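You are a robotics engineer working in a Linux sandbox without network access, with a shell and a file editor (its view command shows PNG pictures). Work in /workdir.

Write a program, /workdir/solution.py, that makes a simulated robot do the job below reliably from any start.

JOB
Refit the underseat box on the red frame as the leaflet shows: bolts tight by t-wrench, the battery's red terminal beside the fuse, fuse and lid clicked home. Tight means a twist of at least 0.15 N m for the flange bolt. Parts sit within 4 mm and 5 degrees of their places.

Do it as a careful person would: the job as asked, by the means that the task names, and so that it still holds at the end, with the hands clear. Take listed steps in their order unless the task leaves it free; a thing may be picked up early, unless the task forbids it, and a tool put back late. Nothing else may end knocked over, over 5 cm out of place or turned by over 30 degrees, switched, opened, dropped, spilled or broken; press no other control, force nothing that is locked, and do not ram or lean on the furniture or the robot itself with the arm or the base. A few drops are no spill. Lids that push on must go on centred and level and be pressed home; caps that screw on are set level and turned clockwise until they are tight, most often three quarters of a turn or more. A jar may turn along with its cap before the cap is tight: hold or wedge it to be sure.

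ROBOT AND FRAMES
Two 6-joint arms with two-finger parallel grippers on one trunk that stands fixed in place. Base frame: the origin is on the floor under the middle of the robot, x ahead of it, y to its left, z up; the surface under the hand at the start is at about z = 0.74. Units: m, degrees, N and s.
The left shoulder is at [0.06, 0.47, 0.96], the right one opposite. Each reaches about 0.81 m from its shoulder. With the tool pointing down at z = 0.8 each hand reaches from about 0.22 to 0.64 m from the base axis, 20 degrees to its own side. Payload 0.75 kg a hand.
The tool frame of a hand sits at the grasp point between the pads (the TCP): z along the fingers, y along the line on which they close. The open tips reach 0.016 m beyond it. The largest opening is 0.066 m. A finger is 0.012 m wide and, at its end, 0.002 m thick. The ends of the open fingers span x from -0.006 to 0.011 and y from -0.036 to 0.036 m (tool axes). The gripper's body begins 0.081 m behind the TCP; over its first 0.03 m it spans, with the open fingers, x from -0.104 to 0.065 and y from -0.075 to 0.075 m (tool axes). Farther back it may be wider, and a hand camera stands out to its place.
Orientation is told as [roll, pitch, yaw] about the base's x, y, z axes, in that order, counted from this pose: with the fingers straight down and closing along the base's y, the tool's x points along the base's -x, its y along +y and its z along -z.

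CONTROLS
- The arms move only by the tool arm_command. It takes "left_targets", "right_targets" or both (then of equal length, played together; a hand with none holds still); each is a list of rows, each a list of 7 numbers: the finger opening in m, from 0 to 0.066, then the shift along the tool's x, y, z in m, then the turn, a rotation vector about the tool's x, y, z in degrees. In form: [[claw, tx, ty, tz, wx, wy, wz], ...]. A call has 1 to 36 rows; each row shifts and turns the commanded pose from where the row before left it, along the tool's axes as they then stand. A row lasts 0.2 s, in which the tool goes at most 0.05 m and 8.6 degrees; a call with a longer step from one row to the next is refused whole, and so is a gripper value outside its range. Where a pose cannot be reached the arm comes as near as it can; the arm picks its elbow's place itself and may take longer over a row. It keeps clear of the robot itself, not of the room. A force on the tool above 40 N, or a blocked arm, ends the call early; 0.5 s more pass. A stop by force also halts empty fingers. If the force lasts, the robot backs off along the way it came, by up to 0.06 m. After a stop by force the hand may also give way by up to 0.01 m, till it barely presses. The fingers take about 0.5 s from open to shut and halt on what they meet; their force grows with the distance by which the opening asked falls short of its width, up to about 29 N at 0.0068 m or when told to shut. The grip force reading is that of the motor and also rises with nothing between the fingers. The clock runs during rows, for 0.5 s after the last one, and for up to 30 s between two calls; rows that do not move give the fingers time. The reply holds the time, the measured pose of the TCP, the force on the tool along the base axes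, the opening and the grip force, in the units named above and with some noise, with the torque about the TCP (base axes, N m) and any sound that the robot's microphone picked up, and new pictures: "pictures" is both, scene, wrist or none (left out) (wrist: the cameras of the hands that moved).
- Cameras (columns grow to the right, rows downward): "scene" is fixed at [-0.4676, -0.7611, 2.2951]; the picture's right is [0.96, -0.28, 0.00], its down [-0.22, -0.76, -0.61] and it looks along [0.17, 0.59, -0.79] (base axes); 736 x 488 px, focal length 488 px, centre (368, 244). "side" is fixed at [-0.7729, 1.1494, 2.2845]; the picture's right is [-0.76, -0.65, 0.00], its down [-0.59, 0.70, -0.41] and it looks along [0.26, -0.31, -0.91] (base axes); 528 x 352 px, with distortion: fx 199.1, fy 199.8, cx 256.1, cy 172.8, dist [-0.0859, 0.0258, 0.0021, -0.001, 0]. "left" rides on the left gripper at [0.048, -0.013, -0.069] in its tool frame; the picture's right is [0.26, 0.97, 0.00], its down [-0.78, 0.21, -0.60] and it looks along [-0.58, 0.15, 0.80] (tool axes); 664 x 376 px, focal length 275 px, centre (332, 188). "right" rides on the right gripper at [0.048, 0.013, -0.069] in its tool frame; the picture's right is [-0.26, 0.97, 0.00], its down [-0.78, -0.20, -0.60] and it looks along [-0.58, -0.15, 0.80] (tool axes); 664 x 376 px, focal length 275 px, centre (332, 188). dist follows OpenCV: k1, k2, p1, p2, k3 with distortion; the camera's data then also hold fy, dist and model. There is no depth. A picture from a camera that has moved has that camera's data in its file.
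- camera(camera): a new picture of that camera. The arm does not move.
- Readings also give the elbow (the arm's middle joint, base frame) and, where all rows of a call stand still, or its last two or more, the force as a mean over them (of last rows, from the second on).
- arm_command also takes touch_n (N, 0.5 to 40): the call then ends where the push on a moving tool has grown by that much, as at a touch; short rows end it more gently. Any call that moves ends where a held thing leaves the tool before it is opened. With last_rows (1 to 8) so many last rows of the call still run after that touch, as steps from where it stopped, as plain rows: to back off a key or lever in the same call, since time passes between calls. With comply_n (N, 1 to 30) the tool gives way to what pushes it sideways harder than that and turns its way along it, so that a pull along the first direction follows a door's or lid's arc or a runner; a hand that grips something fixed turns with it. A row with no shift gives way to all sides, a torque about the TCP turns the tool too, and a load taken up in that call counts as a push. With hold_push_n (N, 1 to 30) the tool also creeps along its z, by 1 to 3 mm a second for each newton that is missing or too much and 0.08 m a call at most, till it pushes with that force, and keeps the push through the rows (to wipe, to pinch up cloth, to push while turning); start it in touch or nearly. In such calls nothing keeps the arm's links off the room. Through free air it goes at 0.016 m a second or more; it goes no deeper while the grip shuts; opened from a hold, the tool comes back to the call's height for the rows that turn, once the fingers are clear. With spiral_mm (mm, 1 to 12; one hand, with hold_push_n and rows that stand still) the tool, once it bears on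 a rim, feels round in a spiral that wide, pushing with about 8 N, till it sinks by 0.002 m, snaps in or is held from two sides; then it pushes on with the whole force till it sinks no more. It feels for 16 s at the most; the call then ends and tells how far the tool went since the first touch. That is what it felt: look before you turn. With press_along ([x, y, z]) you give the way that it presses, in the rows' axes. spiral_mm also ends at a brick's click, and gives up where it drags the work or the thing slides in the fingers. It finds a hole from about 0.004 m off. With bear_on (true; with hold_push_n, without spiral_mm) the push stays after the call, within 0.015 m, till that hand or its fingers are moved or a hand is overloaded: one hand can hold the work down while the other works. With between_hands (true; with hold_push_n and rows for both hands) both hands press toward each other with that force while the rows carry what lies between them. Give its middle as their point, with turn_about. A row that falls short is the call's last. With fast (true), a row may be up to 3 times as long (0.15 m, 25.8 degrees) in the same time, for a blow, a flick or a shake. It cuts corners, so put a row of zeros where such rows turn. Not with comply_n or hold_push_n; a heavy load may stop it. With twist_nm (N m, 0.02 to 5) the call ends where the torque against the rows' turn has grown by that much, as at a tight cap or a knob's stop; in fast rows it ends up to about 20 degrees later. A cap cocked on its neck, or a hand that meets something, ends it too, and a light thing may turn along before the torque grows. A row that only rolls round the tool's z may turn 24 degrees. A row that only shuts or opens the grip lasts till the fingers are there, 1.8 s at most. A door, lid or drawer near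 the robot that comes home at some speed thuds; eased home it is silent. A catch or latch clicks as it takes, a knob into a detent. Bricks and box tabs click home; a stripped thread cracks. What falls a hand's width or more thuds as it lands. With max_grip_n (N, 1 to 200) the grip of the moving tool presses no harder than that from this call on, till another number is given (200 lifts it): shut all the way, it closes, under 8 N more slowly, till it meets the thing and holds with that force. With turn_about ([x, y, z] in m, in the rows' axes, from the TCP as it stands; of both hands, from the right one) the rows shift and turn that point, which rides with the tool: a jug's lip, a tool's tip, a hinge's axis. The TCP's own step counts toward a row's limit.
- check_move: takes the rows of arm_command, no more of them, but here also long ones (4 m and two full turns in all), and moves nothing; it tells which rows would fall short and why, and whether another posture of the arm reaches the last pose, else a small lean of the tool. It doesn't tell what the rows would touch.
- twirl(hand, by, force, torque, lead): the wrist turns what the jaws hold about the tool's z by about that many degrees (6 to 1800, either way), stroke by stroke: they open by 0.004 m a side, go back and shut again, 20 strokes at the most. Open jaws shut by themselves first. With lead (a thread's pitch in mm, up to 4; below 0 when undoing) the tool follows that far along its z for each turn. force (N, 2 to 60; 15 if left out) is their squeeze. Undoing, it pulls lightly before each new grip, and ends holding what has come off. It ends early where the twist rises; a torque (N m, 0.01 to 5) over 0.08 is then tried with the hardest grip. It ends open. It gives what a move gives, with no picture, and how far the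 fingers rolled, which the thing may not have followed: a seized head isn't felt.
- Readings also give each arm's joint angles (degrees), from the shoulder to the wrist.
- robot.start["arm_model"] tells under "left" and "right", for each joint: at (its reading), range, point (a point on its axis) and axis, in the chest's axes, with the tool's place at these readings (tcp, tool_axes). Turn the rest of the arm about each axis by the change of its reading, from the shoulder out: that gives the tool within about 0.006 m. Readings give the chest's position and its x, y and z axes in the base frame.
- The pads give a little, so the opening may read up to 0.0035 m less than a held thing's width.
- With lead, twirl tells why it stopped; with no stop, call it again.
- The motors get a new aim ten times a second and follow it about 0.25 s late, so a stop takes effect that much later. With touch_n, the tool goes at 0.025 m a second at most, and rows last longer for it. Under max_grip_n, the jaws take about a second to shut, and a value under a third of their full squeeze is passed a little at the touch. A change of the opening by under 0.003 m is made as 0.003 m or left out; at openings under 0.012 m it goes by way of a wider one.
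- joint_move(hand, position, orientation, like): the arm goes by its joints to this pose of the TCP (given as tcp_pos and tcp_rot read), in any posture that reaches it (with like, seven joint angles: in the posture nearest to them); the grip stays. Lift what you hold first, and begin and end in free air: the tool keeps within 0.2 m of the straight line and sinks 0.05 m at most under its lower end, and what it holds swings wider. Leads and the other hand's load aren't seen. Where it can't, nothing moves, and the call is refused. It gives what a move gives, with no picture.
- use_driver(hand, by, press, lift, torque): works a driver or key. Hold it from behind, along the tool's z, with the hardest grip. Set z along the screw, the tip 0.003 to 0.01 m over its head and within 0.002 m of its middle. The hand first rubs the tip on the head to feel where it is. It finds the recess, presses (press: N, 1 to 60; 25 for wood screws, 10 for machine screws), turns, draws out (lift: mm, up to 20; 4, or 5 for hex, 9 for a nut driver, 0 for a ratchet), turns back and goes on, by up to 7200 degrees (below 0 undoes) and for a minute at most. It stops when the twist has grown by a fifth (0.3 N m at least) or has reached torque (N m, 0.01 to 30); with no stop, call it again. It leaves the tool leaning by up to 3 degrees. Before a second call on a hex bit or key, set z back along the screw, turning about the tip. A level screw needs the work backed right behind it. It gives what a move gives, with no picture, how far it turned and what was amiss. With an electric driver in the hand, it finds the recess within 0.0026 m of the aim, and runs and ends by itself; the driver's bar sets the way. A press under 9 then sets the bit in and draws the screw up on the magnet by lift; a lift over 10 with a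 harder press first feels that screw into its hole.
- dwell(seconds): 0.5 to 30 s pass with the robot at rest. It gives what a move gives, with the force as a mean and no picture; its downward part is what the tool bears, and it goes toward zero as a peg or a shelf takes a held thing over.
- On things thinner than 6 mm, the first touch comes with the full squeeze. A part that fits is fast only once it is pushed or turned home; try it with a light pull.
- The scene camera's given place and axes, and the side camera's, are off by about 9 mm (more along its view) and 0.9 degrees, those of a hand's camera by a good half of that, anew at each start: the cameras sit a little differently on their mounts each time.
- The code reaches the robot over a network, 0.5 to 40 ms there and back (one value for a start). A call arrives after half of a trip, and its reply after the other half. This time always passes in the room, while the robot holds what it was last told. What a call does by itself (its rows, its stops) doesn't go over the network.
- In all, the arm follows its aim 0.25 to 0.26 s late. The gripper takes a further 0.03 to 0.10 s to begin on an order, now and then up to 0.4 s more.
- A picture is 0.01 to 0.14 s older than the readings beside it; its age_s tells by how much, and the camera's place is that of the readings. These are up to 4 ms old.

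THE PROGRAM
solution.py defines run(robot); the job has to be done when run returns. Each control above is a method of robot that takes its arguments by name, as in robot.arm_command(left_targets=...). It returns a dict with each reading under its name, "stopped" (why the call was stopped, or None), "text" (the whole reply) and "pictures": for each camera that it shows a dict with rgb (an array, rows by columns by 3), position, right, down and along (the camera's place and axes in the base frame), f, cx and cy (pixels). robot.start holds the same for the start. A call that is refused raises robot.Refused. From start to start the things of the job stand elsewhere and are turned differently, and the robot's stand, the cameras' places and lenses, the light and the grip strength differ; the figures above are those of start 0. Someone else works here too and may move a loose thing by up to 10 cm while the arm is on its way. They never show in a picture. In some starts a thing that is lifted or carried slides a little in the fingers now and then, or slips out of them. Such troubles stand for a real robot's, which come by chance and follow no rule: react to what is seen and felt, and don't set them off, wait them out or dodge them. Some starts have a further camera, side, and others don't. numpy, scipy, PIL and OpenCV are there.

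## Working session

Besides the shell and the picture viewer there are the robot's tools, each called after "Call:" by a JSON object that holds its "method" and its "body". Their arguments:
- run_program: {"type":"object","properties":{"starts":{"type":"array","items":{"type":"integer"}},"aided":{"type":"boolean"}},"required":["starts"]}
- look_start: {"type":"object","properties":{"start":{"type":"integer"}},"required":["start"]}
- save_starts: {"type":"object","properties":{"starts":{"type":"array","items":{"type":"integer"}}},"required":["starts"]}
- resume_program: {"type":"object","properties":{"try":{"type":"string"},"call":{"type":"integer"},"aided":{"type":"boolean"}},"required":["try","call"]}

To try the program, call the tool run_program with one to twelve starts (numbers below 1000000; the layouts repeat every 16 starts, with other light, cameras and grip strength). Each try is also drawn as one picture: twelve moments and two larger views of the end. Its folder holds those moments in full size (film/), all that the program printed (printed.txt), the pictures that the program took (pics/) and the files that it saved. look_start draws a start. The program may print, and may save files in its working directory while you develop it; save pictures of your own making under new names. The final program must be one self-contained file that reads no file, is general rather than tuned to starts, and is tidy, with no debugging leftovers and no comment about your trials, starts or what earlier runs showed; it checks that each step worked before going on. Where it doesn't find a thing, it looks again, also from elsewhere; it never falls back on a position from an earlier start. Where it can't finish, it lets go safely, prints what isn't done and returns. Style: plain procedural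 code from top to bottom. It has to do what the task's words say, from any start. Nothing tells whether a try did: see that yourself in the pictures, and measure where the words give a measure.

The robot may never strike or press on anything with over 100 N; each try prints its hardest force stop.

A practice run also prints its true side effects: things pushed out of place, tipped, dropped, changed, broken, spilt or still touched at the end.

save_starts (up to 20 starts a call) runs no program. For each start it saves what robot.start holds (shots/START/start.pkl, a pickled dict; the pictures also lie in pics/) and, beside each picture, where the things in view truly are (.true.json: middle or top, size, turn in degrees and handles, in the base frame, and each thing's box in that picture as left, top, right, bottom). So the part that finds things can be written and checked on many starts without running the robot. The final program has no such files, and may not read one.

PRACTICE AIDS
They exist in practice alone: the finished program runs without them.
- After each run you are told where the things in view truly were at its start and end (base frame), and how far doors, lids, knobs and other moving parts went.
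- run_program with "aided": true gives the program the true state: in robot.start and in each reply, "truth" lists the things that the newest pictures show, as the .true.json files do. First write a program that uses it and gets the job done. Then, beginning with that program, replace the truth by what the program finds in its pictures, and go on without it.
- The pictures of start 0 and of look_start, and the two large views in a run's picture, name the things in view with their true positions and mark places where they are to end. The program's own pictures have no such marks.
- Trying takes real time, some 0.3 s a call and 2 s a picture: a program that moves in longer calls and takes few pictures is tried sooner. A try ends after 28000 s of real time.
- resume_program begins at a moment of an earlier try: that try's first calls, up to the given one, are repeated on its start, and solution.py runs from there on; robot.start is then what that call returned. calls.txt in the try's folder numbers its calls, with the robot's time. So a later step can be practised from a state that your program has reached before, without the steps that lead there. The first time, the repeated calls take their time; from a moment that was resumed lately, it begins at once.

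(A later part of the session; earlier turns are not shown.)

```bash
cd /workdir; cat dev/dbg.py dev/e24.py dev/off.py dev/sv.py dev/lay.py; cat dev/old_p6.py | grep -n "def fit_bolt" -A40; cat tmp/t22.py
```

```text
import pickle,time,traceback
np.set_printoptions(suppress=True,linewidth=200,precision=3)
LOG=[];PICS=[];SEEN=set()
_call,_snap=call,snap
def call(control,**kw):
    r=_call(control,**kw)
    if 'truth' in r: NOW['truth']=r['truth']
    for l in r['text'].split('\n'):
        k=l.split(':')[0]
        if not any(s in k for s in('_tcp','_force','_torque','_gap','_joint','_elbow','chest','allow a turn','mean force','age_s','camera','picture','taken','stops so far')) and k!='t' and l.strip(): print('   [%d %s] %s'%(len(LOG)+1,control,l[:300]))
    LOG.append((control,kw,{k:v for k,v in r.items() if k not in('pictures',)}))
    return r
def snap(h):
    v=_snap(h);v['call']=len(LOG);v['truth']=NOW.get('truth');v['t']=NOW['read']['t'];v['other']=joints(OTHER[h]);PICS.append(v);return v
def dump():
    pickle.dump(dict(log=LOG,pics=[{k:x for k,x in v.items() if isinstance(k,str) and k!='free'} for v in PICS],arm=ARM,world=WORLD,now={k:v for k,v in NOW.items() if k!='robot'}),open('log.pkl','wb'))
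def desc(T): return '%s tilt %.1f az %.1f yaw %.1f'%((T[:3,3]*1000).round(1),slant(T[:3,2]),bearing(T[:3,2]),bearing(T[:3,0]))
def show(tag,h):
    r=NOW['read'];print('[%d]'%len(LOG),tag,'t',r['t'],'pad',(at(here(h),PAD)*1000).round(1),'miss',((at(here(h),PAD)-at(goal(h),PAD))*1000).round(1),'dq',(joints(h)-ARM[h]['q']).round(1),'F',r[h+'_wrist_force'],'M',r[h+'_ft_torque'],'gap',r[h+'_finger_gap'],r[h+'_finger_force'])
def tell(*names):
    for t in NOW.get('truth') or []:
        if any(n in t['name'] for n in names): print('   truth',t['name'],t['centre'],t['yaw'],t['tilt'],{k:v for k,v in t.items() if k not in('name','centre','yaw','tilt','size','box','foot_top_z')})
_settle=settle
def settle(h,T,point=PAD,*a,**k):
    n=len(LOG);r=_settle(h,T,point,*a,**k)
    print('   settle',r,len(LOG)-n,((at(here(h),point)-at(T,point))*1000).round(1),rvec((here(h)@inv(T))[:3,:3]).round(1));return r
def run(robot):
    begin(robot);I=np.eye(4)
    try:
        WORLD['room']=[block(I,(150,900),(-900,900),(0,935)),block(I,(720,900),(-900,900),(0,1100)),block(I,(-600,600),(-1000,-620),(0,2000)),block(I,(-150,60),(-100,100),(0,1500))]
        t=time.time()
        park('right');print(time.time()-t)
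        for h in HANDS: survey(h);print(time.time()-t,NOW['read']['t'])
    finally: dump()
"offline access to the program's functions"
import pickle,sys,glob,time,json
for _f in sorted(glob.glob('/workdir/src/p*.py')): exec(compile(open(_f).read(),_f,'exec'))
exec(open('/workdir/dev/c0.py').read().split('def cal0')[0])
np.set_printoptions(precision=4,suppress=True,linewidth=200)
class Dummy:
    def __init__(s,n): s.start=pickle.load(open(f'/workdir/shots/{n}/start.pkl','rb'))
    def joint_move(s,**k): return s.start
def cal0():
    for h in HANDS: ARM[h]['base'],ARM[h]['offsets'],ARM[h]['mount']=[np.array(a) for a in CAL0[h]]
begin(Dummy(0));cal0()
def rundir(run): return glob.glob('/workdir/runs/%03d_*'%int(run))[0] if str(run).isdigit() else '/workdir/runs/'+run
def oldviews(run,calls=None):
    L=pickle.load(open(rundir(run)+'/log.pkl','rb'));V=[]
    for i,(n,kw,e,cmd) in enumerate(L):
        if 't' in e: NOW['read']=e
        for h,p in e.get('pictures',{}).items():
            if h in HANDS and (calls is None or i in calls): V.append(place_view(dict(hand=h,rgb=p['rgb'],q=joints(h),gap=opening(h),call=i)))
    return V
def gam(im,g=0.7): return (255*(im/255)**g).astype(np.uint8)
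def overlay(v,model,T,size=300,margin=12,g=0.8,solids=(),col=(0,255,0)):
    P,n,w=seen_edges(v,model,T,solids);al=project(v['camera'],at(T,model['points']))
    c=np.clip((al.min(0)+al.max(0))/2,0,[663,375]);r=min(np.ptp(al,axis=0).max()/2+margin,330);s=size/(2*r)
    M=np.array([[s,0,size/2-s*c[0]],[0,s,size/2-s*c[1]]])
    im=cv2.warpAffine(gam(v['rgb'],g),M,(size,size),flags=cv2.INTER_CUBIC)
    for p in project(v['camera'],P)*s+M[:,2]: cv2.circle(im,tuple(np.clip(p*4,-9999,9999).round().astype(int).tolist()),4,col,-1,shift=2)
    return im
def sheet(ims,cols=4,sc=1,labels=None,out='/workdir/tmp/a.png'):
    ims=[cv2.resize(np.ascontiguousarray(i),None,fx=sc,fy=sc,interpolation=cv2.INTER_AREA if sc<1 else cv2.INTER_CUBIC) for i in ims]
    h=max(i.shape[0] for i in ims);w=max(i.shape[1] for i in ims)
    M=np.zeros((h*((len(ims)+cols-1)//cols),w*cols,3),np.uint8)
    for j,i in enumerate(ims):
        if i.ndim==2: i=np.dstack([i]*3)
        i=i.copy()
        if labels is not None: cv2.putText(i,str(labels[j]),(3,14),0,0.5,(255,255,0),1)
        M[(j//cols)*h:(j//cols)*h+i.shape[0],(j%cols)*w:(j%cols)*w+i.shape[1]]=i
    cv2.imwrite(out,M[:,:,::-1])
def desc(T): return '%s tilt %.1f az %.1f yaw %.1f'%((T[:3,3]*1000).round(1),slant(T[:3,2]),bearing(T[:3,2]),bearing(T[:3,0]))
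def load(run):
    D=pickle.load(open(rundir(run)+'/log.pkl','rb'));ARM.update(D['arm']);[ARM[h].setdefault('bias',np.zeros(3)) for h in HANDS];WORLD.clear();WORLD.update(D['world']);NOW.update(D['now'])
    for v in D['pics']: v['free']=free_pixels(v['hand'],v['gap'])
    return D['pics'],D['log']
def views0():
    "the 153 calibrated views of start 0 before anything was moved"
    V,R,*_=pickle.load(open('/workdir/tmp/kba_full.pkl','rb'));W=[]
    for v,T in zip(V,R[0]): W.append(dict(hand=v['h'],rgb=v['rgb'],camera=T,gap=v['gap'],free=free_pixels(v['h'],v['gap']),call=len(W)))
    return W
def seeing(V,p,far=0.3,border=40):
    out=[]
    for v in V:
        u=project(v['camera'],p);d=np.linalg.norm(v['camera'][:3,3]-p)
        if d<far and border<u[0]<664-border and border<u[1]<376-border and v['free'][int(u[1]),int(u[0])] and (p-v['camera'][:3,3])@v['camera'][:3,2]>0: out.append((d,len(out),v))
    return [v for _,_,v in sorted(out)]
def fitdims(groups,build,p,spread,steps=(1,0.5,0.25),solids=()):
    "groups: list of [views,T]"
    p=dict(p)
    def sc(p):
        m=build(**p);return np.mean([edge_scores(V,m,T,np.zeros((1,6)),0,solids)[0][0] for V,T in groups])
    for st in steps:
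        for g in groups: g[1]=refine(g[0],build(**p),g[1],spread,(1,0,0,0),solids)[0]
        best=sc(p)
        for k in p:
            for d in(st,-st):
                while True:
                    n=dict(p);n[k]+=d;s=sc(n)
                    if s<=best: break
                    p,best=n,s
        print(p,round(best,4),[desc(g[1]) for g in groups])
    return p
def ortho(v,O,ex,ey,w,h,res):
    W,H=int(w/res),int(h/res);T=v['camera']
    A=np.c_[np.array(ex)*res,np.array(ey)*res,np.array(O)-np.array(ex)*res*(W-1)/2-np.array(ey)*res*(H-1)/2-T[:3,3]]
    return cv2.warpPerspective(v['rgb'],LENS@T[:3,:3].T@A,(W,H),flags=cv2.INTER_CUBIC|cv2.WARP_INVERSE_MAP)
def grid(im,res,step=0.01,c=(0,0),sg=(1,1)):
    im=im.copy();H,W=im.shape[:2]
    us=[[(int(round((k*step-c[ax])*sg[ax]/res+(N-1)/2)),k) for k in range(-200,200)] for ax,N in((0,W),(1,H))]
    for ax,N in((0,W),(1,H)):
        us[ax]=[(u,k) for u,k in us[ax] if 0<=u<N]
        for u,k in us[ax]:
            if k%2==0: cv2.putText(im,str(int(round(k*step*1000))),(u-10,12) if ax==0 else (2,u+4),0,0.35,(0,255,255),1)
    for u,_ in us[0]:
        for w,_ in us[1]: im[w,u]=(0,255,0)
    return im
"calibrated survey views"
exec(open('/workdir/dev/off.py').read())
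sys.path.insert(0,'/workdir/dev');from truth import W
STARTS=list(range(16))+[17,18,19,20]
def sv(s):
    V,L=load('%s_start%d'%('036' if 1<=s<=12 else '037',s));A,P=pickle.load(open('/workdir/tmp/cal_%d.pkl'%s,'rb'));ARM.update(A);WORLD.clear();PLACE.clear()
    V=[v for v in V if np.hypot(*(at(fk(v['hand'],v['q']),-HAND*Z)-SHOULDER[v['hand']])[:2])>0.12]
    for v in V: place_view(v)
    T={}
    for v in V:
        for t in v['truth'] or []: T[t['name'],tuple(np.round(np.array(t['centre'])/0.01).astype(int))]=t
    TT=[]
    for t in T.values():
        if not any(u['name']==t['name'] and np.linalg.norm(np.subtract(u['centre'],t['centre']))<0.005 for u in TT): TT.append(t)
    return V,P,TT
"layouts from the truth, for offline planning"
exec(open('/workdir/dev/off.py').read())
sys.path.insert(0,'/workdir/dev');from truth import truth,W
def layout(s):
    begin(Dummy(s));wx,wy=W[s];D=shift([wx-.395,wy-.54,0]);F=D@pose(rz(-90),[0.495,0.048,0.74])
    for h in HANDS: ARM[h]['q']=parked(h)
    WORLD['frame']=frame_blocks(F)
    WORLD['rack']=[block(D,(357,417),(286+2,496+2),(740,748)),block(D,(373,401),(305,447),(740,761.5))]
    WORLD['stand']=[block(D,(366,426),(503,571),(740,750)),block(D,(378,414),(519,555),(740,797))]
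    WORLD['wrench']=[block(D,(391,401),(532,542),(790,913)),block(D,(306,486),(532,542),(903,913))]
    WORLD['room']=[block(D@pose(rz(2)@ry(-54),[0.695,0.384,0.74]),(0,330),(-212,212),(-200,3)),block(D,(-600,510),(-1000,-620),(0,2000)),block(np.eye(4),(-150,60),(-100,100),(0,1500))]
    P={};n=0
    for t in truth(s):
        c=np.array(t['centre']);k={'underseat box':'box','slim battery':'battery','battery lid':'lid','fuse block':'fuse','flange bolt':'bolt'}.get(t['name'])
        if k in('box','battery','lid'): P[k]=pose(rz(t['yaw']),[c[0],c[1],0.74])
        elif k=='fuse': R=rz(t['yaw']+180)@ry(t['tilt']);P[k]=pose(R,c-R[:,2]*0.017)
        elif k=='bolt':
            n+=1;R=rz(t['yaw']+180)@ry(t['tilt']);P['bolt %d'%n]=resting(BOLT,R,[c[0],c[1],0.748 if c[2]>0.753 else 0.74]*np.ones(3))
    for k,T in P.items(): WORLD[k]=kind(k)['blocks'](T)
    NOW['spots']=np.array([(x,y,0.74) for x in np.arange(wx-0.14+0.033,0.75,0.015) for y in np.arange(-0.55,wy+0.05,0.02)])
    return F,P
15:def fit_bolt(views, place, reach=4, solids=()):
16-    """The pose and score of a bolt that lies within `reach` mm of a place on a surface."""
17-    grid = np.pad(lattice((-reach, reach), (-reach, reach), (0, 0), 0.8) / MM, ((0, 0), (0, 3)))
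18-    found = []
19-    for tilt, roll in BOLT_RESTS:
20-        for yaw in range(0, 60 if tilt == 180 else 360, 15):
21-            T = resting(BOLT, rz(yaw) @ ry(tilt) @ rz(roll), place)
22-            scores = edge_scores(views, BOLT, T, grid, 1, solids)[0]
23-            found.append((scores.max(), shift(grid[scores.argmax(), :3] * MM) @ T))
24-    found.sort(key=lambda f: -f[0])
25-    fits = [refine(views, BOLT, T, [0.8, 0.8, 0.5, 3, 3, 5], (1, 1, 0, 0, 0), solids) for _, T in found[:5]]
26-    return max(fits, key=lambda f: f[1])
27-
28-
29-def tool_on(R, point, pad=PAD):
30-    """The pose of a tool that is turned by R and has its pads at a point."""
31-    return pose(R, point - R @ pad)
32-
33-
34-def facing(direction, closing):
35-    """The turn of a tool that points along a direction and closes along another."""
36-    z = unit(direction)
37-    y = unit(closing - z * (z @ closing))
38-    return np.c_[np.cross(y, z), y, z]
39-
40-
41-def lowered(T, floor):
42-    """A tool's pose, moved along its fingers until their tips are at the height `floor`."""
43-    return T @ up((floor - at(T, FINGER[:6])[:, 2].min()) / T[2, 2])
44-
45-
46-def pinch(h, T, gap, rise=0.03):
47-    """Go to T from above with the fingers open by `gap`, shut them and give their opening."""
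48-    travel(h, solve(h, up(rise) @ T, solve(h, T)), gap)
49-    line(h, up(0.008) @ T, step=0.008)
50-    learn(h)
51-    settle(h, up(0.008) @ T)
52-    line(h, T, step=0.003)
53-    settle(h, T, tolerance=0.0007, tries=3)
54-    return grip(h, 0)
exec(open('/workdir/dev/sv.py').read())
import warnings;warnings.simplefilter('ignore')
def blobs(views,corner,size,z,pixel,sig,sat):
    L=[]
    for view in views:
        flat, covered, _ = plan_view(view, log_image(view), corner, size, z, pixel)
        gy, gx = (cv2.Scharr(flat, -1, *order) / 32 for order in ((1, 0), (0, 1)))
        xx, xy, yy = (cv2.transform(p, np.full((1, 3), 1 / 3)) for p in (gx * gx, gx * gy, gy * gy))
        st=np.sqrt(xx+yy)+1e-6
        J=cv2.GaussianBlur(np.dstack([xx+yy,xx-yy,2*xy])/(st*(st+sat))[...,None],(0,0),sig)
        m=J[...,0]-np.hypot(J[...,1],J[...,2])
        m[cv2.erode(np.uint8(covered),np.ones((9,9)))==0]=np.nan;L.append(m)
    L=np.sort(np.array(L),0);n=np.sum(~np.isnan(L),0)
    return [np.nan_to_num(np.take_along_axis(L,(n*f).astype(int)[None].clip(0,len(L)-1),0)[0])*(n>=3) for f in(0.25,0.5)]
for s in map(int,sys.argv[1:]):
    V,P,T=sv(s);corner=np.array([0.24,-0.3]);size=(350,650);px=0.0015
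    tr=[np.array(u['centre'][:2]) for u in T if 'bolt' in u['name']]
    row=[]
    for sig,sat in((2.5,0.04),(2.5,0.1),(1.8,0.1)):
      for M in blobs(V,corner,size,0.749,px,sig,sat):
        peaks=np.argwhere((M==cv2.dilate(M,np.ones((9,9))))&(M>0));peaks=peaks[np.argsort(-M[tuple(peaks.T)])][:200]*px+corner
        row.append(sorted(next((i for i,p in enumerate(peaks) if np.linalg.norm(p-c)<0.008),999) for c in tr))
        if len(row)==3: cv2.imwrite('/workdir/tmp/b.png',cv2.resize(np.clip(M*700,0,255).astype(np.uint8)[::-1,::-1],None,fx=2,fy=2))
    print(s,*row,flush=True)
```

```bash
cd /workdir; cat dev/c1.py dev/w0.py dev/w1.py; for e in e9 e11 e12 e13 e14 e16 e17; do echo "### $e"; cat dev/$e.py; done
```

```text
CAL0={'left': [[[0.9999943636691281, -2.0338773502605604e-06, 0.0033574731329892886, -0.003693138008813282], [-2.0186292014430084e-06, 0.9999992715647055, 0.0012070070353430776, -0.00081097867687141], [-0.003357473142191629, -0.001207007009745371, 0.9999936352338338, 0.0001311308975937564], [0.0, 0.0, 0.0, 1.0]], [0.009377562655685205, -0.22942476725354088, 0.023165195957371012, -1.1417151811031452, -0.6606617414953423, -0.7450148819300392], [[0.25588899602231063, -0.774700370591897, -0.5782388412407722, 0.04571000190414391], [0.966694181234524, 0.2020830063405818, 0.1570503693585764, -0.01796082074180329], [-0.004814735922853892, -0.5991675845313474, 0.8006091580570781, -0.06873155877107152], [0.0, 0.0, 0.0, 1.0]]], 'right': [[[0.9999993744848844, 2.2480466228275324e-06, 0.0011184921931581798, -0.0015264205069410938], [8.788118003148053e-07, 0.9999960923215105, -0.002795593127887514, 0.0020141169837981088], [-0.001118494107073986, 0.0027955923621458935, 0.9999954668068637, 0.0007216153676465886], [0.0, 0.0, 0.0, 1.0]], [-1.093090390037809, -0.17736440953963323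, 0.06587688583546414, 2.2762113440533307, 0.840269941433388, 0.20913971875781032], [[-0.257008678370147, -0.7696150600176691, -0.5844991006292736, 0.04062178490813924], [0.9664090175361876, -0.204430440571883, -0.1557620165262574, 0.008386367999507968], [0.00038738504181698273, -0.604897391597604, 0.7963033313827362, -0.0672490237945147], [0.0, 0.0, 0.0, 1.0]]]}
FRAME0=pose(rz(-90),[0.4938,0.0475,0.74])
def world0():
    for h in HANDS: ARM[h]['base'],ARM[h]['offsets'],ARM[h]['mount']=[np.array(a) for a in CAL0[h]]
    F=FRAME0;I=np.eye(4)
    WORLD['frame']=[block(F,(-200,-160),(-78,78),(0,124)),block(F,(160,200),(-112,112),(0,124)),block(F,(-205,205),(-135,135),(0,12))]+[block(F@shift([0,s*0.1,0])@pose(rz(s*a)),xs,sorted((-4*s,22*s)),(0,124)) for s in(1,-1) for a,xs in((5.6,(0,170)),(9.6,(-170,0)))]+[block(F,(-58,-53),(-90,90),(0,114))]
    WORLD['rack']=[block(I,(357,417),(286,496),(740,748)),block(I,(373,401),(303,445),(740,761.5))]
    WORLD['stand']=[block(I,(366,426),(503,571),(740,750)),block(I,(378,414),(519,555),(740,797))]
    WORLD['wrench']=[block(I,(391,401),(532,542),(790,913)),block(I,(306,486),(532,542),(903,913))]
    WORLD['battery']=[block(pose(rz(-114),[0.5455,0.349,0.74]),(-20,20),(-57,57),(0,94))]
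    WORLD['lid']=[block(pose(rz(169),[0.598,0.503,0.74]),(-53,53),(-87,87),(0,4)),block(pose(rz(169),[0.598,0.503,0.74]),(15,25),(-26,26),(0,19))]
    WORLD['fuse']=[block(shift([0.308,0.22,0.74]),(-20,20),(-20,20),(0,17))]
    WORLD['room']=[block(pose(rz(2)@ry(-54),[0.693,0.382,0.74]),(0,330),(-212,212),(-200,3)),block(I,(-600,510),(-1000,-620),(0,2000)),block(I,(-150,60),(-100,100),(0,1500))]
    NOW['spots']=np.array([(x,y,0.74) for x in np.arange(0.288,0.75,0.015) for y in np.arange(-0.55,0.59,0.02)])
def world1(B=pose(rz(-90),[0.4947,0.0475,0.754])):
    world0();WORLD['frame']=frame_blocks(FRAME0);WORLD['box']=box_blocks(B)
    WORLD['battery']=battery_blocks(pose(rz(-114.5),[0.5451,0.349,0.74]));WORLD['lid']=lid_blocks(pose(rz(169.4),[0.5983,0.5021,0.74]))
    WORLD['wrench']=[block(pose(rz(-107),[0.396,0.537,0.748]),(-90,90),(-5,5),(155,165)),WORLD['wrench'][0]]
### e9
def run(robot):
    begin(robot);world0()
    try:
        park('right');h='left'
        c=np.array([0.4316,0.4125,0.74])
        V=look(h,c+0.007*Z,0.14,2);B,s=fit_bolt(V,c);print(desc(B),s)
        axis=unit(B[:3,2]*[1,1,0]);across=np.cross(Z,axis);opts=[]
        for lean,flip in product((0,-15,15,-30,30),(1,-1)):
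            T=lowered(tool_on(facing(-rot(across,lean)@Z,flip*across),at(B,[0,0,0.003])),0.7405);q=solve(h,T)
            if q is not None: opts.append((min(clearance(h,q,0.024,tips=0.02),0.015)-abs(lean)*1e-5,lean,flip,T));print(lean,flip,q.round(),opts[-1][0])
        T=max(opts,key=lambda o:o[0])[3]
        print('gap',pinch(h,T,0.024));show('pinch',h);v=snap(h);tell('bolt')
        G=inv(here(h))@B
        line(h,up(0.04)@T);snap(h);tell('bolt')
        S=pose(rz(100-bearing(axis))@B[:3,:3],[0.30,0.03,B[2,3]])
        T=S@inv(G);travel(h,solve(h,up(0.03)@T));line(h,T,step=0.005);settle(h,PAD,at(T,PAD),0.001,(0.3,0.3,1));show('lay',h)
        grip(h,0.024);snap(h);line(h,up(0.04)@T,step=0.01);v=snap(h);tell('bolt')
        c=S[:3,3]*[1,1,0]+0.74*Z
        B,s=fit_bolt([v]+look(h,c+0.007*Z,0.13,1),c,8);print(desc(B),s)
        axis=unit(B[:3,2]*[1,1,0]);across=np.cross(Z,axis)
        R=pointing(bearing(-axis),43,180)
        T=lowered(tool_on(R,at(B,[0,0,0.005])),0.7403);q=solve(h,T);print(q,clearance(h,q,0.024,tips=0.02))
        print('gap',pinch(h,T,0.024));show('pinch',h);v=snap(h);tell('bolt')
        G=inv(here(h))@B;print('in hand',desc(G))
        line(h,up(0.04)@T);v=snap(h);tell('bolt')
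        B,s=refine([v],BOLT,v['tool']@G,[1,1,1,5,5,5]);G=inv(v['tool'])@B;print('in hand',desc(G),s)
        travel(h,solve(h,pose(pointing(-60,60),[0.42,0.1,0.98])))
        v=snap(h)
        for w in look('right',at(here(h)@G,[0,0,0]),0.14,2,tilts=(60,75,90,105)): pass
        print('G',G.tolist())
    finally: dump()
### e11
def run(robot):
    begin(robot);world0()
    try:
        h='left';ARM[h]['gap']=0
        G=pose(ry(-119),[0.0072,0.0003,0.0152]);tip=at(G,[0,0,-0.0097])
        collar=np.array([0.4477,0.2291,0.864]);hole=np.array([0.4455,0.2295,0.8588])
        def st(tag):
            show(tag,h);print('   tip',((at(here(h),tip)-hole)*1000).round(1));snap(h);snap('right')
            for t in NOW['truth']:
                if 'bolt' in t['name'] and t['centre'][2]>0.8 or 'box' in t['name']: print('       ',t['centre'],t['yaw'],t['tilt'],t['foot_top_z'])
        def swing(a0,a1,dz,**k):
            qs=trace(h,ARM[h]['q'],[tool_on(pointing(a,61),hole+Z*dz,tip) for a in np.linspace(a0,a1,int(abs(a1-a0)/6)+2)[1:]])
            print(least_room(h,qs,0.02,('other arm',),0.02));follow(h,qs,**k)
        st('start')
        swing(-50,-108,-0.004);st('turn')
        for i in range(7):
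            follow(h,[joints(h)]);grip(h,0.022);st('open')
            swing(-108,-48,0.0);learn(h);settle(h,tip,hole,0.0007,tries=3);st('back')
            grip(h,0);st('shut')
            swing(-48,-108,-0.003);st('turn')
        follow(h,[joints(h)]);grip(h,0.022);line(h,up(0.03)@goal(h));st('end')
    finally: dump()
### e12
WRENCH=shape(4,prism(ring(4.5,16),28,160,True),prism(ring(8.5,24),0,28,True))
def run(robot):
    begin(robot);world0()
    try:
        h='left'
        hole=np.array([0.4455,0.2295,0.868])
        V=look(h,hole,0.12,2,skip=('frame',))
        fits=[refine(V,BOLT,pose(rz(a),hole),[1,1,1,0.3,0.3,10]) for a in(0,20,40)]
        for T,s in fits: print(desc(T),s)
        park('right')
        W=np.array([0.396,0.537,0.748]);pad=np.array([0.0027,0,0.004])
        del WORLD['wrench']
        best=[]
        for az in range(-90,100,15):
            T=tool_on(pointing(az,90),W+0.098*Z,pad);q=solve(h,T);q2=solve(h,T@up(-0.05))
            if q is not None and q2 is not None: print(az,q.round(),q2.round(),clearance(h,q,0.04))
        T=tool_on(pointing(60,90),W+0.098*Z,pad)
        world0();travel(h,solve(h,T@up(-0.06)),0.04);snap(h);del WORLD['wrench']
        line(h,T,step=0.01);learn(h);settle(h,pad,at(T,pad));snap(h)
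        print(grip(h,0));show('shut',h);snap(h);tell('wrench')
        G=inv(here(h))@shift(W)
        hold(h,at(G,np.r_[lattice((0,0),(0,0),(0,160)),lattice((-90,90),(0,0),(160,160))]),0.19,at(G,[0,0,0.12]),at(G,[0,0,0]))
        line(h,up(0.07)@T,step=0.008);show('up',h);snap(h);tell('wrench')
        T=pose(pointing(-60,90),[0.40,0.12,1.13]);travel(h,solve(h,T));show('mid',h);snap(h);tell('wrench')
        print('G',G.tolist())
        c=at(here(h)@G,[0,0,0]);print(c)
        for tl in((130,140),(90,),(90,)):
            for v in look('right',c,0.13,1,tilts=tl): print(desc(v['camera']));tell('wrench')
    finally: dump()
### e13
def run(robot):
    begin(robot);world0()
    try:
        h='left';ARM[h]['gap']=0;del WORLD['wrench']
        G=np.array([[-0.0037, -0.01272, -0.99991, 0.1003], [-0.91386, 0.40602, -0.00179, 0.001], [0.40601, 0.91377, -0.01313, 0.0047], [0.0, 0.0, 0.0, 1.0]]);tip=G[:3,3]
        held=at(G,np.r_[lattice((0,0),(0,0),(0,160)),lattice((-90,90),(0,0),(160,160))])
        hold(h,held,0.19,at(G,[0,0,0.12]),tip)
        top=np.array([0.4453,0.2293,0.8766])
        def st(tag):
            show(tag,h);print('   tip',((at(here(h),tip)-top)*1000).round(1));snap(h);snap('right')
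            for t in NOW['truth']:
                if 'bolt' in t['name'] and t['centre'][2]>0.8 or 'wrench' in t['name']: print('       ',t['name'],t['centre'],t['yaw'],t['tilt'],t['foot_top_z'])
        def swing(a0,a1,dz,**k):
            qs=trace(h,ARM[h]['q'],[tool_on(pointing(a,90),top+Z*dz,tip) for a in np.linspace(a0,a1,int(abs(a1-a0)/6)+2)[1:]])
            follow(h,qs,**k)
        park('right')
        T=tool_on(pointing(10,90),top,tip)
        travel(h,solve(h,up(0.03)@T));print(ARM[h]['q'])
        look('right',top+0.01*Z,0.17,1,tilts=(60,70),skip=('frame',))
        line(h,up(0.003)@T,step=0.008);learn(h);settle(h,tip,top+0.003*Z,0.0004);st('hover')
        line(h,up(-0.004)@T,step=0.003);st('touch')
        for a in range(10,-80,-15):
            swing(a,a-15,-0.008);st('a %d'%(a-15))
    finally: dump()
### e14
def run(robot):
    begin(robot);world0()
    try:
        h='left';ARM[h]['gap']=0;del WORLD['wrench']
        tip=np.array([0.1003,0.001,0.0047])
        hold(h)
        top=np.array([0.4453,0.2293,0.8766-0.0085])
        def st(tag,pic=True):
            r=NOW['read']
            if pic: snap(h)
            snap('right')
            b=[t for t in NOW['truth'] if 'bolt' in t['name'] and t['centre'][2]>0.8];w=[t for t in NOW['truth'] if 'wrench' in t['name']]
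            print('[%d] %s t %.0f tip %s F %s M %s gap %s'%(len(LOG),tag,r['t'],((at(here(h),tip)-top)*1000).round(1),r[h+'_wrist_force'],r[h+'_ft_torque'],opening(h)),*[(t['centre'],t['yaw'],t['tilt']) for t in b+w])
        def swing(a0,a1,dz,**k):
            qs=trace(h,ARM[h]['q'],[tool_on(pointing(a,90),top+Z*dz,tip) for a in np.linspace(a0,a1,int(abs(a1-a0)/6)+2)[1:]])
            return follow(h,qs,**k)
        a=-80
        for i in range(22):
            grip(h,0.02)
            if i<3: st('open')
            swing(a,25,0);learn(h)
            st('back',i<3)
            grip(h,0)
            if i<3: st('shut')
            ok=swing(25,-89,0,twist_nm=0.1);st('turn %d'%i)
            a=-89 if ok else bearing(here(h)[:3,2])
    finally: dump()
### e16
def run(robot):
    begin(robot);world0()
    try:
        h='left';ARM[h]['gap']=0;del WORLD['wrench']
        tip=np.array([0.1003,0.001,0.0047])
        hold(h)
        top=np.array([0.4453,0.2293,0.8655])
        def st(tag,pic=False):
            r=NOW['read']
            if pic: snap(h)
            snap('right')
            b=[t for t in NOW['truth'] if 'bolt' in t['name'] and t['centre'][2]>0.8];w=[t for t in NOW['truth'] if 'wrench' in t['name']]
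            print('[%d] %s t %.0f az %.1f tip %s F %s M %s gap %s'%(len(LOG),tag,r['t'],bearing(here(h)[:3,2]),((at(here(h),tip)-top)*1000).round(1),r[h+'_wrist_force'],r[h+'_ft_torque'],opening(h)),*[(t['centre'],t['yaw'],t['tilt']) for t in b+w])
        def path(a0,a1,dz): return trace(h,ARM[h]['q'],[tool_on(pointing(a,90),top+Z*dz,tip) for a in np.linspace(a0,a1,int(abs(a1-a0)/6)+2)[1:]])
        def swing(a0,a1,dz,**k): return follow(h,path(a0,a1,dz),**k)
        def raw(a0,a1,dz,**k):
            qs=path(a0,a1,dz);ARM[h]['q']=qs[-1];return send(h,[aim(h,q) for q in qs],**k)
        grip(h,0.066);st('wide',True)
        look('right',top+0.1*Z,0.25,1,tilts=(60,70),skip=('frame',))
        swing(-89,-30,0.002);st('wide',True)
        swing(-30,26,0.002);learn(h);st('wide',True)
        tip=np.array([0.0027+0.16,0,0.022])
        T=tool_on(pointing(26,90),top,tip)
        line(h,up(-0.06)@T);line(h,T);learn(h);settle(h,tip-0.16*X,top+0.16*Z);st('high',True);grip(h,0);st('shut',True)
        for a in range(26,-30,-2):
            ok=raw(a,a-2,0);st('lever %d'%(a-2),a%10==0)
            if not ok or abs(NOW['read'][h+'_ft_torque'][2])>2: break
        follow(h,[joints(h)]);st('ease');grip(h,0.066);st('open',True)
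    finally: dump()
### e17
def run(robot):
    begin(robot);world0()
    try:
        h='left';del WORLD['wrench']
        top=np.array([0.4453,0.2293,0.8655]);tip=np.array([0.1003,0,0.0047])
        line(h,up(-0.06)@goal(h));line(h,tool_on(pointing(-30,90),top,tip));learn(h);settle(h,tip-0.1*X,top+0.1*Z);grip(h,0);show('shut',h)
        G=inv(here(h))@pose(rz(159),top);tip=G[:3,3];print(desc(G))
        hold(h,at(G,np.r_[lattice((0,0),(0,0),(0,160)),lattice((-90,90),(0,0),(160,160))]),0.19,at(G,[0,0,0.12]),tip)
        line(h,up(0.04)@goal(h),step=0.005);show('up',h);snap(h);snap('right');tell('wrench')
        park('right')
        W=np.array([0.396,0.537,0.748])
        for az in range(-180,180,15):
            T=tool_on(pointing(az,90),W,tip);q=solve(h,T);q2=solve(h,up(0.06)@T)
            if q is not None and q2 is not None: print(az,q.round(),q2.round(),clearance(h,q,0.04,('load',)))
        T=tool_on(pointing(60,90),W,tip)
        travel(h,solve(h,up(0.075)@T));line(h,up(0.053)@T,step=0.008);learn(h);settle(h,tip,W+0.053*Z);snap(h);tell('wrench')
        line(h,up(0.035)@T,step=0.003);show('in',h);line(h,up(0.001)@T,step=0.006);show('down',h);snap(h);tell('wrench')
        hold(h);grip(h,0.04);line(h,T@up(-0.06));snap(h);tell('wrench');world0()
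        WORLD['wrench']=[block(shift(W),(-90,90),(-90,90),(150,170)),WORLD['wrench'][0]]
        # battery
        B=pose(rz(-114),[0.5455,0.349,0.74])
        look(h,at(B,[0,0,0.087]),0.2,2,skip=('battery',))
        look(h,[0.494,0.159,0.79],0.22,3,tilts=(0,10,20),skip=('frame',))
    finally: dump()
```

View /workdir/start0/pics/000_scene.png

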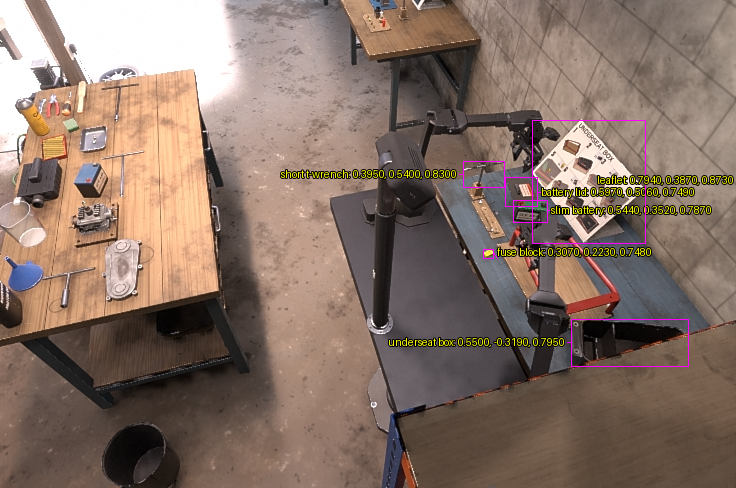

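```bash
cd /workdir; cat dev/sub.py; ls runs | tail -30 | tr '\n' ' '; grep -rhi "stopped\|heard" runs/*/printed.txt | sort | uniq -c | sort -rn | head -20; cat dev/e22.py dev/e23.py; ls runs/026*; cat tmp/t19.py
```

```text
def sub(f,a,b):
    f='/workdir/'+f;s=open(f).read();assert s.count(a)==1,(f,a,s.count(a));open(f,'w').write(s.replace(a,b))
026_start0 027_start0 028_start0 029_start0 030_start0 031_start0 032_start0 033_start0 034_start0 035_start0 036_start1 036_start10 036_start11 036_start12 036_start2 036_start3 036_start4 036_start5 036_start6 036_start7 036_start8 036_start9 037_start0 037_start13 037_start14 037_start15 037_start17 037_start18 037_start19 037_start20       1 {'stopped': None, 'text': 'taken', 'taken': '', 'truth': [{'name': 'underseat box', 'centre': [0.55, -0.319, 0.795], 'size': [0.393, 0.23, 0.11], 'yaw': -29.0, 'tilt': 0, 'foot_top_z': [0.74, 0.85]}, {'name': 'slim battery', 'centre': [0.544, 0.352, 0.787], 'size': [0.039, 0.113, 0.094], 'yaw': -114.0, 'tilt': 0, 'foot_top_z': [0.74, 0.834]}, {'name': 'fuse block', 'centre': [0.307, 0.223, 0.748], 'size': [0.016, 0.022, 0.034], 'yaw': -166.0, 'tilt': 87, 'foot_top_z': [0.739, 0.757]}, {'name': 'battery lid', 'centre': [0.597, 0.506, 0.749], 'size': [0.106, 0.174, 0.019], 'yaw': 169.0, 'tilt': 0, 'foot_top_z': [0.74, 0.759]}, {'name': 'leaflet', 'centre': [0.794, 0.387, 0.873], 'size': [0.42, 0.193, 0.265], 'yaw': -88.0, 'tilt': 0, 'foot_top_z': [0.74, 1.005]}, {'name': 'short t-wrench', 'centre': [0.395, 0.54, 0.83], 'size': [0.18, 0.017, 0.165], 'yaw': 0.0, 'tilt': 0, 'foot_top_z': [0.748, 0.913]}], 'pictures': ['left']}
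      1 {'stopped': None, 'text': 'left hand would fall short: row 1 (row 1: the arm is stretched; short by 0.864 m and 0.0 degrees; no clear posture reaches the last pose from here)', 'left hand would fall short': 'row 1 (row 1: the arm is stretched; short by 0.864 m and 0.0 degrees; no clear posture reaches the last pose from here)', 'truth': [{'name': 'underseat box', 'centre': [0.55, -0.319, 0.795], 'size': [0.393, 0.23, 0.11], 'yaw': -29.0, 'tilt': 0, 'foot_top_z': [0.74, 0.85]}, {'name': 'slim battery', 'centre': [0.544, 0.352, 0.787], 'size': [0.039, 0.113, 0.094], 'yaw': -114.0, 'tilt': 0, 'foot_top_z': [0.74, 0.834]}, {'name': 'flange bolt', 'centre': [0.442, 0.474, 0.747], 'size': [0.014, 0.014, 0.019], 'yaw': -140.0, 'tilt': 106, 'foot_top_z': [0.735, 0.759]}, {'name': 'flange bolt', 'centre': [0.388, 0.484, 0.755], 'size': [0.014, 0.014, 0.019], 'yaw': -108.0, 'tilt': 100, 'foot_top_z': [0.747, 0.764]}, {'name': 'flange bolt', 'centre': [0.429, 0.415, 0.747], 'size': [0.014, 0.014, 0.019], 'yaw': 37.0, 'tilt': 106, 'foot_top_z': [0.735, 0.759]}, {'name': 'fuse block', 'centre': [0.307, 0.223, 0.748], 'size': [0.016, 0.022, 0.034], 'yaw': -166.0, 'tilt': 87, 'foot_top_z': [0.739, 0.757]}, {'name': 'battery lid', 'centre': [0.597, 0.506, 0.749], 'size': [0.106, 0.174, 0.019], 'yaw': 169.0, 'tilt': 0, 'foot_top_z': [0.74, 0.759]}, {'name': 'short t-wrench', 'centre': [0.395, 0.54, 0.83], 'size': [0.18, 0.017, 0.165], 'yaw': 0.0, 'tilt': 0, 'foot_top_z': [0.748, 0.913]}, {'name': 'leaflet', 'centre': [0.794, 0.387, 0.873], 'size': [0.42, 0.193, 0.265], 'yaw': -88.0, 'tilt': 0, 'foot_top_z': [0.74, 1.005]}], 'pictures': {}}
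      1 {'stopped': None, 'text': 'left hand would fall short: row 1 (row 1: joint 5 at its end (1 is at the shoulder); short by 0.455 m and 0.0 degrees; no clear posture reaches the last pose from here)', 'left hand would fall short': 'row 1 (row 1: joint 5 at its end (1 is at the shoulder); short by 0.455 m and 0.0 degrees; no clear posture reaches the last pose from here)', 'truth': [{'name': 'underseat box', 'centre': [0.55, -0.319, 0.795], 'size': [0.393, 0.23, 0.11], 'yaw': -29.0, 'tilt': 0, 'foot_top_z': [0.74, 0.85]}, {'name': 'slim battery', 'centre': [0.544, 0.352, 0.787], 'size': [0.039, 0.113, 0.094], 'yaw': -114.0, 'tilt': 0, 'foot_top_z': [0.74, 0.834]}, {'name': 'flange bolt', 'centre': [0.442, 0.474, 0.747], 'size': [0.014, 0.014, 0.019], 'yaw': -140.0, 'tilt': 106, 'foot_top_z': [0.735, 0.759]}, {'name': 'flange bolt', 'centre': [0.388, 0.484, 0.755], 'size': [0.014, 0.014, 0.019], 'yaw': -108.0, 'tilt': 100, 'foot_top_z': [0.747, 0.764]}, {'name': 'flange bolt', 'centre': [0.429, 0.415, 0.747], 'size': [0.014, 0.014, 0.019], 'yaw': 37.0, 'tilt': 106, 'foot_top_z': [0.735, 0.759]}, {'name': 'fuse block', 'centre': [0.307, 0.223, 0.748], 'size': [0.016, 0.022, 0.034], 'yaw': -166.0, 'tilt': 87, 'foot_top_z': [0.739, 0.757]}, {'name': 'battery lid', 'centre': [0.597, 0.506, 0.749], 'size': [0.106, 0.174, 0.019], 'yaw': 169.0, 'tilt': 0, 'foot_top_z': [0.74, 0.759]}, {'name': 'short t-wrench', 'centre': [0.395, 0.54, 0.83], 'size': [0.18, 0.017, 0.165], 'yaw': 0.0, 'tilt': 0, 'foot_top_z': [0.748, 0.913]}, {'name': 'leaflet', 'centre': [0.794, 0.387, 0.873], 'size': [0.42, 0.193, 0.265], 'yaw': -88.0, 'tilt': 0, 'foot_top_z': [0.74, 1.005]}], 'pictures': {}}
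      1 {'stopped': None, 'text': 'every row is in reach', 'every row is in reach': '', 'truth': [{'name': 'underseat box', 'centre': [0.55, -0.319, 0.795], 'size': [0.393, 0.23, 0.11], 'yaw': -29.0, 'tilt': 0, 'foot_top_z': [0.74, 0.85]}, {'name': 'slim battery', 'centre': [0.544, 0.352, 0.787], 'size': [0.039, 0.113, 0.094], 'yaw': -114.0, 'tilt': 0, 'foot_top_z': [0.74, 0.834]}, {'name': 'flange bolt', 'centre': [0.442, 0.474, 0.747], 'size': [0.014, 0.014, 0.019], 'yaw': -140.0, 'tilt': 106, 'foot_top_z': [0.735, 0.759]}, {'name': 'flange bolt', 'centre': [0.388, 0.484, 0.755], 'size': [0.014, 0.014, 0.019], 'yaw': -108.0, 'tilt': 100, 'foot_top_z': [0.747, 0.764]}, {'name': 'flange bolt', 'centre': [0.429, 0.415, 0.747], 'size': [0.014, 0.014, 0.019], 'yaw': 37.0, 'tilt': 106, 'foot_top_z': [0.735, 0.759]}, {'name': 'fuse block', 'centre': [0.307, 0.223, 0.748], 'size': [0.016, 0.022, 0.034], 'yaw': -166.0, 'tilt': 87, 'foot_top_z': [0.739, 0.757]}, {'name': 'battery lid', 'centre': [0.597, 0.506, 0.749], 'size': [0.106, 0.174, 0.019], 'yaw': 169.0, 'tilt': 0, 'foot_top_z': [0.74, 0.759]}, {'name': 'short t-wrench', 'centre': [0.395, 0.54, 0.83], 'size': [0.18, 0.017, 0.165], 'yaw': 0.0, 'tilt': 0, 'foot_top_z': [0.748, 0.913]}, {'name': 'leaflet', 'centre': [0.794, 0.387, 0.873], 'size': [0.42, 0.193, 0.265], 'yaw': -88.0, 'tilt': 0, 'foot_top_z': [0.74, 1.005]}], 'pictures': {}}
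      1 !! stopped in row 9 (left hand): the force on the tool passed its limit at 48 N (the readings are from after the stop); the commanded pose is now the measured one
      1 !! stopped in row 5 (left hand): the force on the tool passed its limit at 40 N (the readings are from after the stop); the commanded pose is now the measured one
      1 !! stopped in row 3 (left hand): the force on the tool passed its limit at 40 N (the readings are from after the stop); the commanded pose is now the measured one
      1    [80 arm_command] heard: snap
      1    [49 arm_command] heard: snap
      1    [28 arm_command] stopped in row 5 (left hand): the force on the tool passed its limit at 40 N (the readings are from after the stop); the commanded pose is now the measured one
      1    [26 arm_command] stopped in row 9 (left hand): the force on the tool passed its limit at 48 N (the readings are from after the stop); the commanded pose is now the measured one
      1    [22 arm_command] stopped in row 3 (left hand): the force on the tool passed its limit at 40 N (the readings are from after the stop); the commanded pose is now the measured one
def locate(name):
    P=PLACE[name];K=kind(name)
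    if name=='fuse' and not NOW.get('first'):
        NOW['first']=1;V=look('left',[0.307,0.22,0.748],0.12,2)[:0];t=[t for t in NOW['truth'] if 'fuse' in t['name']][0];print(t)
        c=np.array(t['centre'])-[0,0.003,0];V+=look('left',c,0.12,2,skip=(name,))
        fits=[refine(V,FUSE,pose(R,c-R[:,2]*0.017),[2,2,0.5,1,1,4]) for R in(rz(t['yaw']+a)@ry(87) for a in(0,180))]
        print([(desc(T),s) for T,s in fits]);P=max(fits,key=lambda f:f[1])[0]
    else:
        V=look('left',at(P,np.array(K['centre'])*MM),0.13 if name=='fuse' else 0.2,2,skip=(name,));P,s=refine(V,K['model'],P,[2,2,0.5,1,1,4]);print(name,desc(P),s)
    put(name,P);tell(name)
def run(robot):
    begin(robot);BX=pose(rz(-90.2),[0.4956,0.0463,0.7538]);world1(BX)
    try:
        h='left';ARM[h]['gap']=0.044;put('battery',BX@shift([-0.1119,0,0.0044]));del WORLD['fuse'];PLACE['fuse']=None
        for i,(x,y,z) in enumerate([(0.4438,0.4712,0.747),(0.389,0.481,0.755),(0.364,0.321,0.755)]): put('bolt %d'%i,shift([x,y,z]))
        ends=[lifts(BX@pose(rz(a),SOCKET*MM-0.014*Z),0.06) for a in(0,180)]
        h,how,way=fetch('fuse',ends);P=up(-0.003)@way[0];I=ARM[h]['inside']
        def st(tag,n='fuse'):
            show(tag,h);print('    thing',desc(inv(P)@here(h)@I));snap(h);snap('right');tell(n)
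        travel(h,solve(h,way[-1]@inv(I),solve(h,P@inv(I),parked(h))));check_hold(h,how);I=ARM[h]['inside']
        look('right',P[:3,3]+0.03*Z,0.17,1,tilts=(30,45),skip=('box',))
        T=enter(h,P,0.014,0.006,0.0016,0.015);st('entered')
        for d in(0,4,8,12,16):
            line(h,up(-d*MM)@T,step=0.003);st('d %d'%d)
    finally: dump()
def locate(name):
    P=PLACE[name];K=kind(name)
    V=look('left',at(P,np.array(K['centre'])*MM),0.2,2,skip=(name,));P,s=refine(V,K['model'],P,[2,2,0.5,1,1,4]);print(name,desc(P),s)
    put(name,P);tell(name)
def run(robot):
    begin(robot);BX=pose(rz(-90.2),[0.4956,0.0463,0.7538]);world1(BX)
    try:
        h='left';ARM[h]['gap']=0;put('battery',BX@shift([-0.1119,0,0.0044]));del WORLD['fuse']
        for i,(x,y,z) in enumerate([(0.4438,0.4712,0.747),(0.389,0.481,0.755),(0.364,0.321,0.755)]): put('bolt %d'%i,shift([x,y,z]))
        let_go(h,0.03,0.06);snap(h);tell('fuse')
        V=look(h,at(BX,[-0.107,0,0.1]),0.2,2,skip=('box','battery'));B,s=refine(V,BOX,BX,[1,1,1,0.3,0.3,0.3]);print('box',desc(B),s);tell('fuse','box')
        put('lid',pose(rz(169.4),[0.5983,0.5021,0.74]))
        ends=[lifts(B@shift([-.107,0,.0995]),0.04)]
        h,how,way=fetch('lid',ends);P=up(-0.003)@way[0];I=ARM[h]['inside'];print(h,desc(I))
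        def st(tag,n='lid'):
            show(tag,h);print('    thing',desc(inv(P)@here(h)@I));snap(h);snap('right');tell(n)
        travel(h,solve(h,way[-1]@inv(I),solve(h,P@inv(I),parked(h))));check_hold(h,how);I=ARM[h]['inside']
        look('right',P[:3,3]+0.01*Z,0.22,1,tilts=(30,45),skip=('box','battery'))
        T=P@inv(I);line(h,up(0.014)@T,step=0.008);learn(h);settle(h,up(0.013)@T,I[:3,3],0.0005,0.06);st('hover')
        for d in(-8,-4,0,4,8,12,16,20,24):
            line(h,up(-d*MM)@T,step=0.003);st('d %d'%d)
    finally: dump()
calls.txt
film
film.png
log.pkl
pics
printed.txt
solution.py
exec(open('/workdir/dev/sv.py').read())
N={'box':'underseat box','battery':'slim battery','lid':'battery lid','fuse':'fuse block','bolt':'flange bolt','wrench':'short t-wrench','frame':None}
M=dict(box=BOX,battery=BATTERY,lid=LID,fuse=FUSE,bolt=BOLT,wrench=WRENCH,frame=FRAME)
for s in map(int,sys.argv[2:]):
    V,P,T=sv(s)
    for k in sys.argv[1].split(','):
        t=time.time();R={'fuse':ry(87),'bolt':ry(106)}.get(k,np.eye(3))
        C=candidates(V,M[k],R,np.array([0.52,0]),np.array([0.28,0.62]),60,0.008 if k=='wrench' else 0);sc=NOW['dbg'][2]
        tr=[np.array(u['centre'][:2]) for u in T if u['name']==N[k]] or [np.array(W[s%16])+[0.099,-0.4925]]
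        out=[]
        for c in tr:
            d=[np.linalg.norm(at(A,(M[k]['points'].min(0)+M[k]['points'].max(0))/2)[:2]-c) for A in C];i=next((i for i,x in enumerate(d) if x<0.012),None)
            out.append('none' if i is None else 'rank %d (%.2f) d %.1f'%(i,sc[i],d[i]*1000))
        print(s,k,'t %.1f'%(time.time()-t),out,sc[:6].round(2),flush=True)
        if len(sys.argv)==3:
            e,b,_=NOW['dbg'];cv2.imwrite('/workdir/tmp/e_%s.png'%k,np.clip(np.linalg.norm(e,axis=2)*500,0,255).astype(np.uint8)[::-1,::-1])
```

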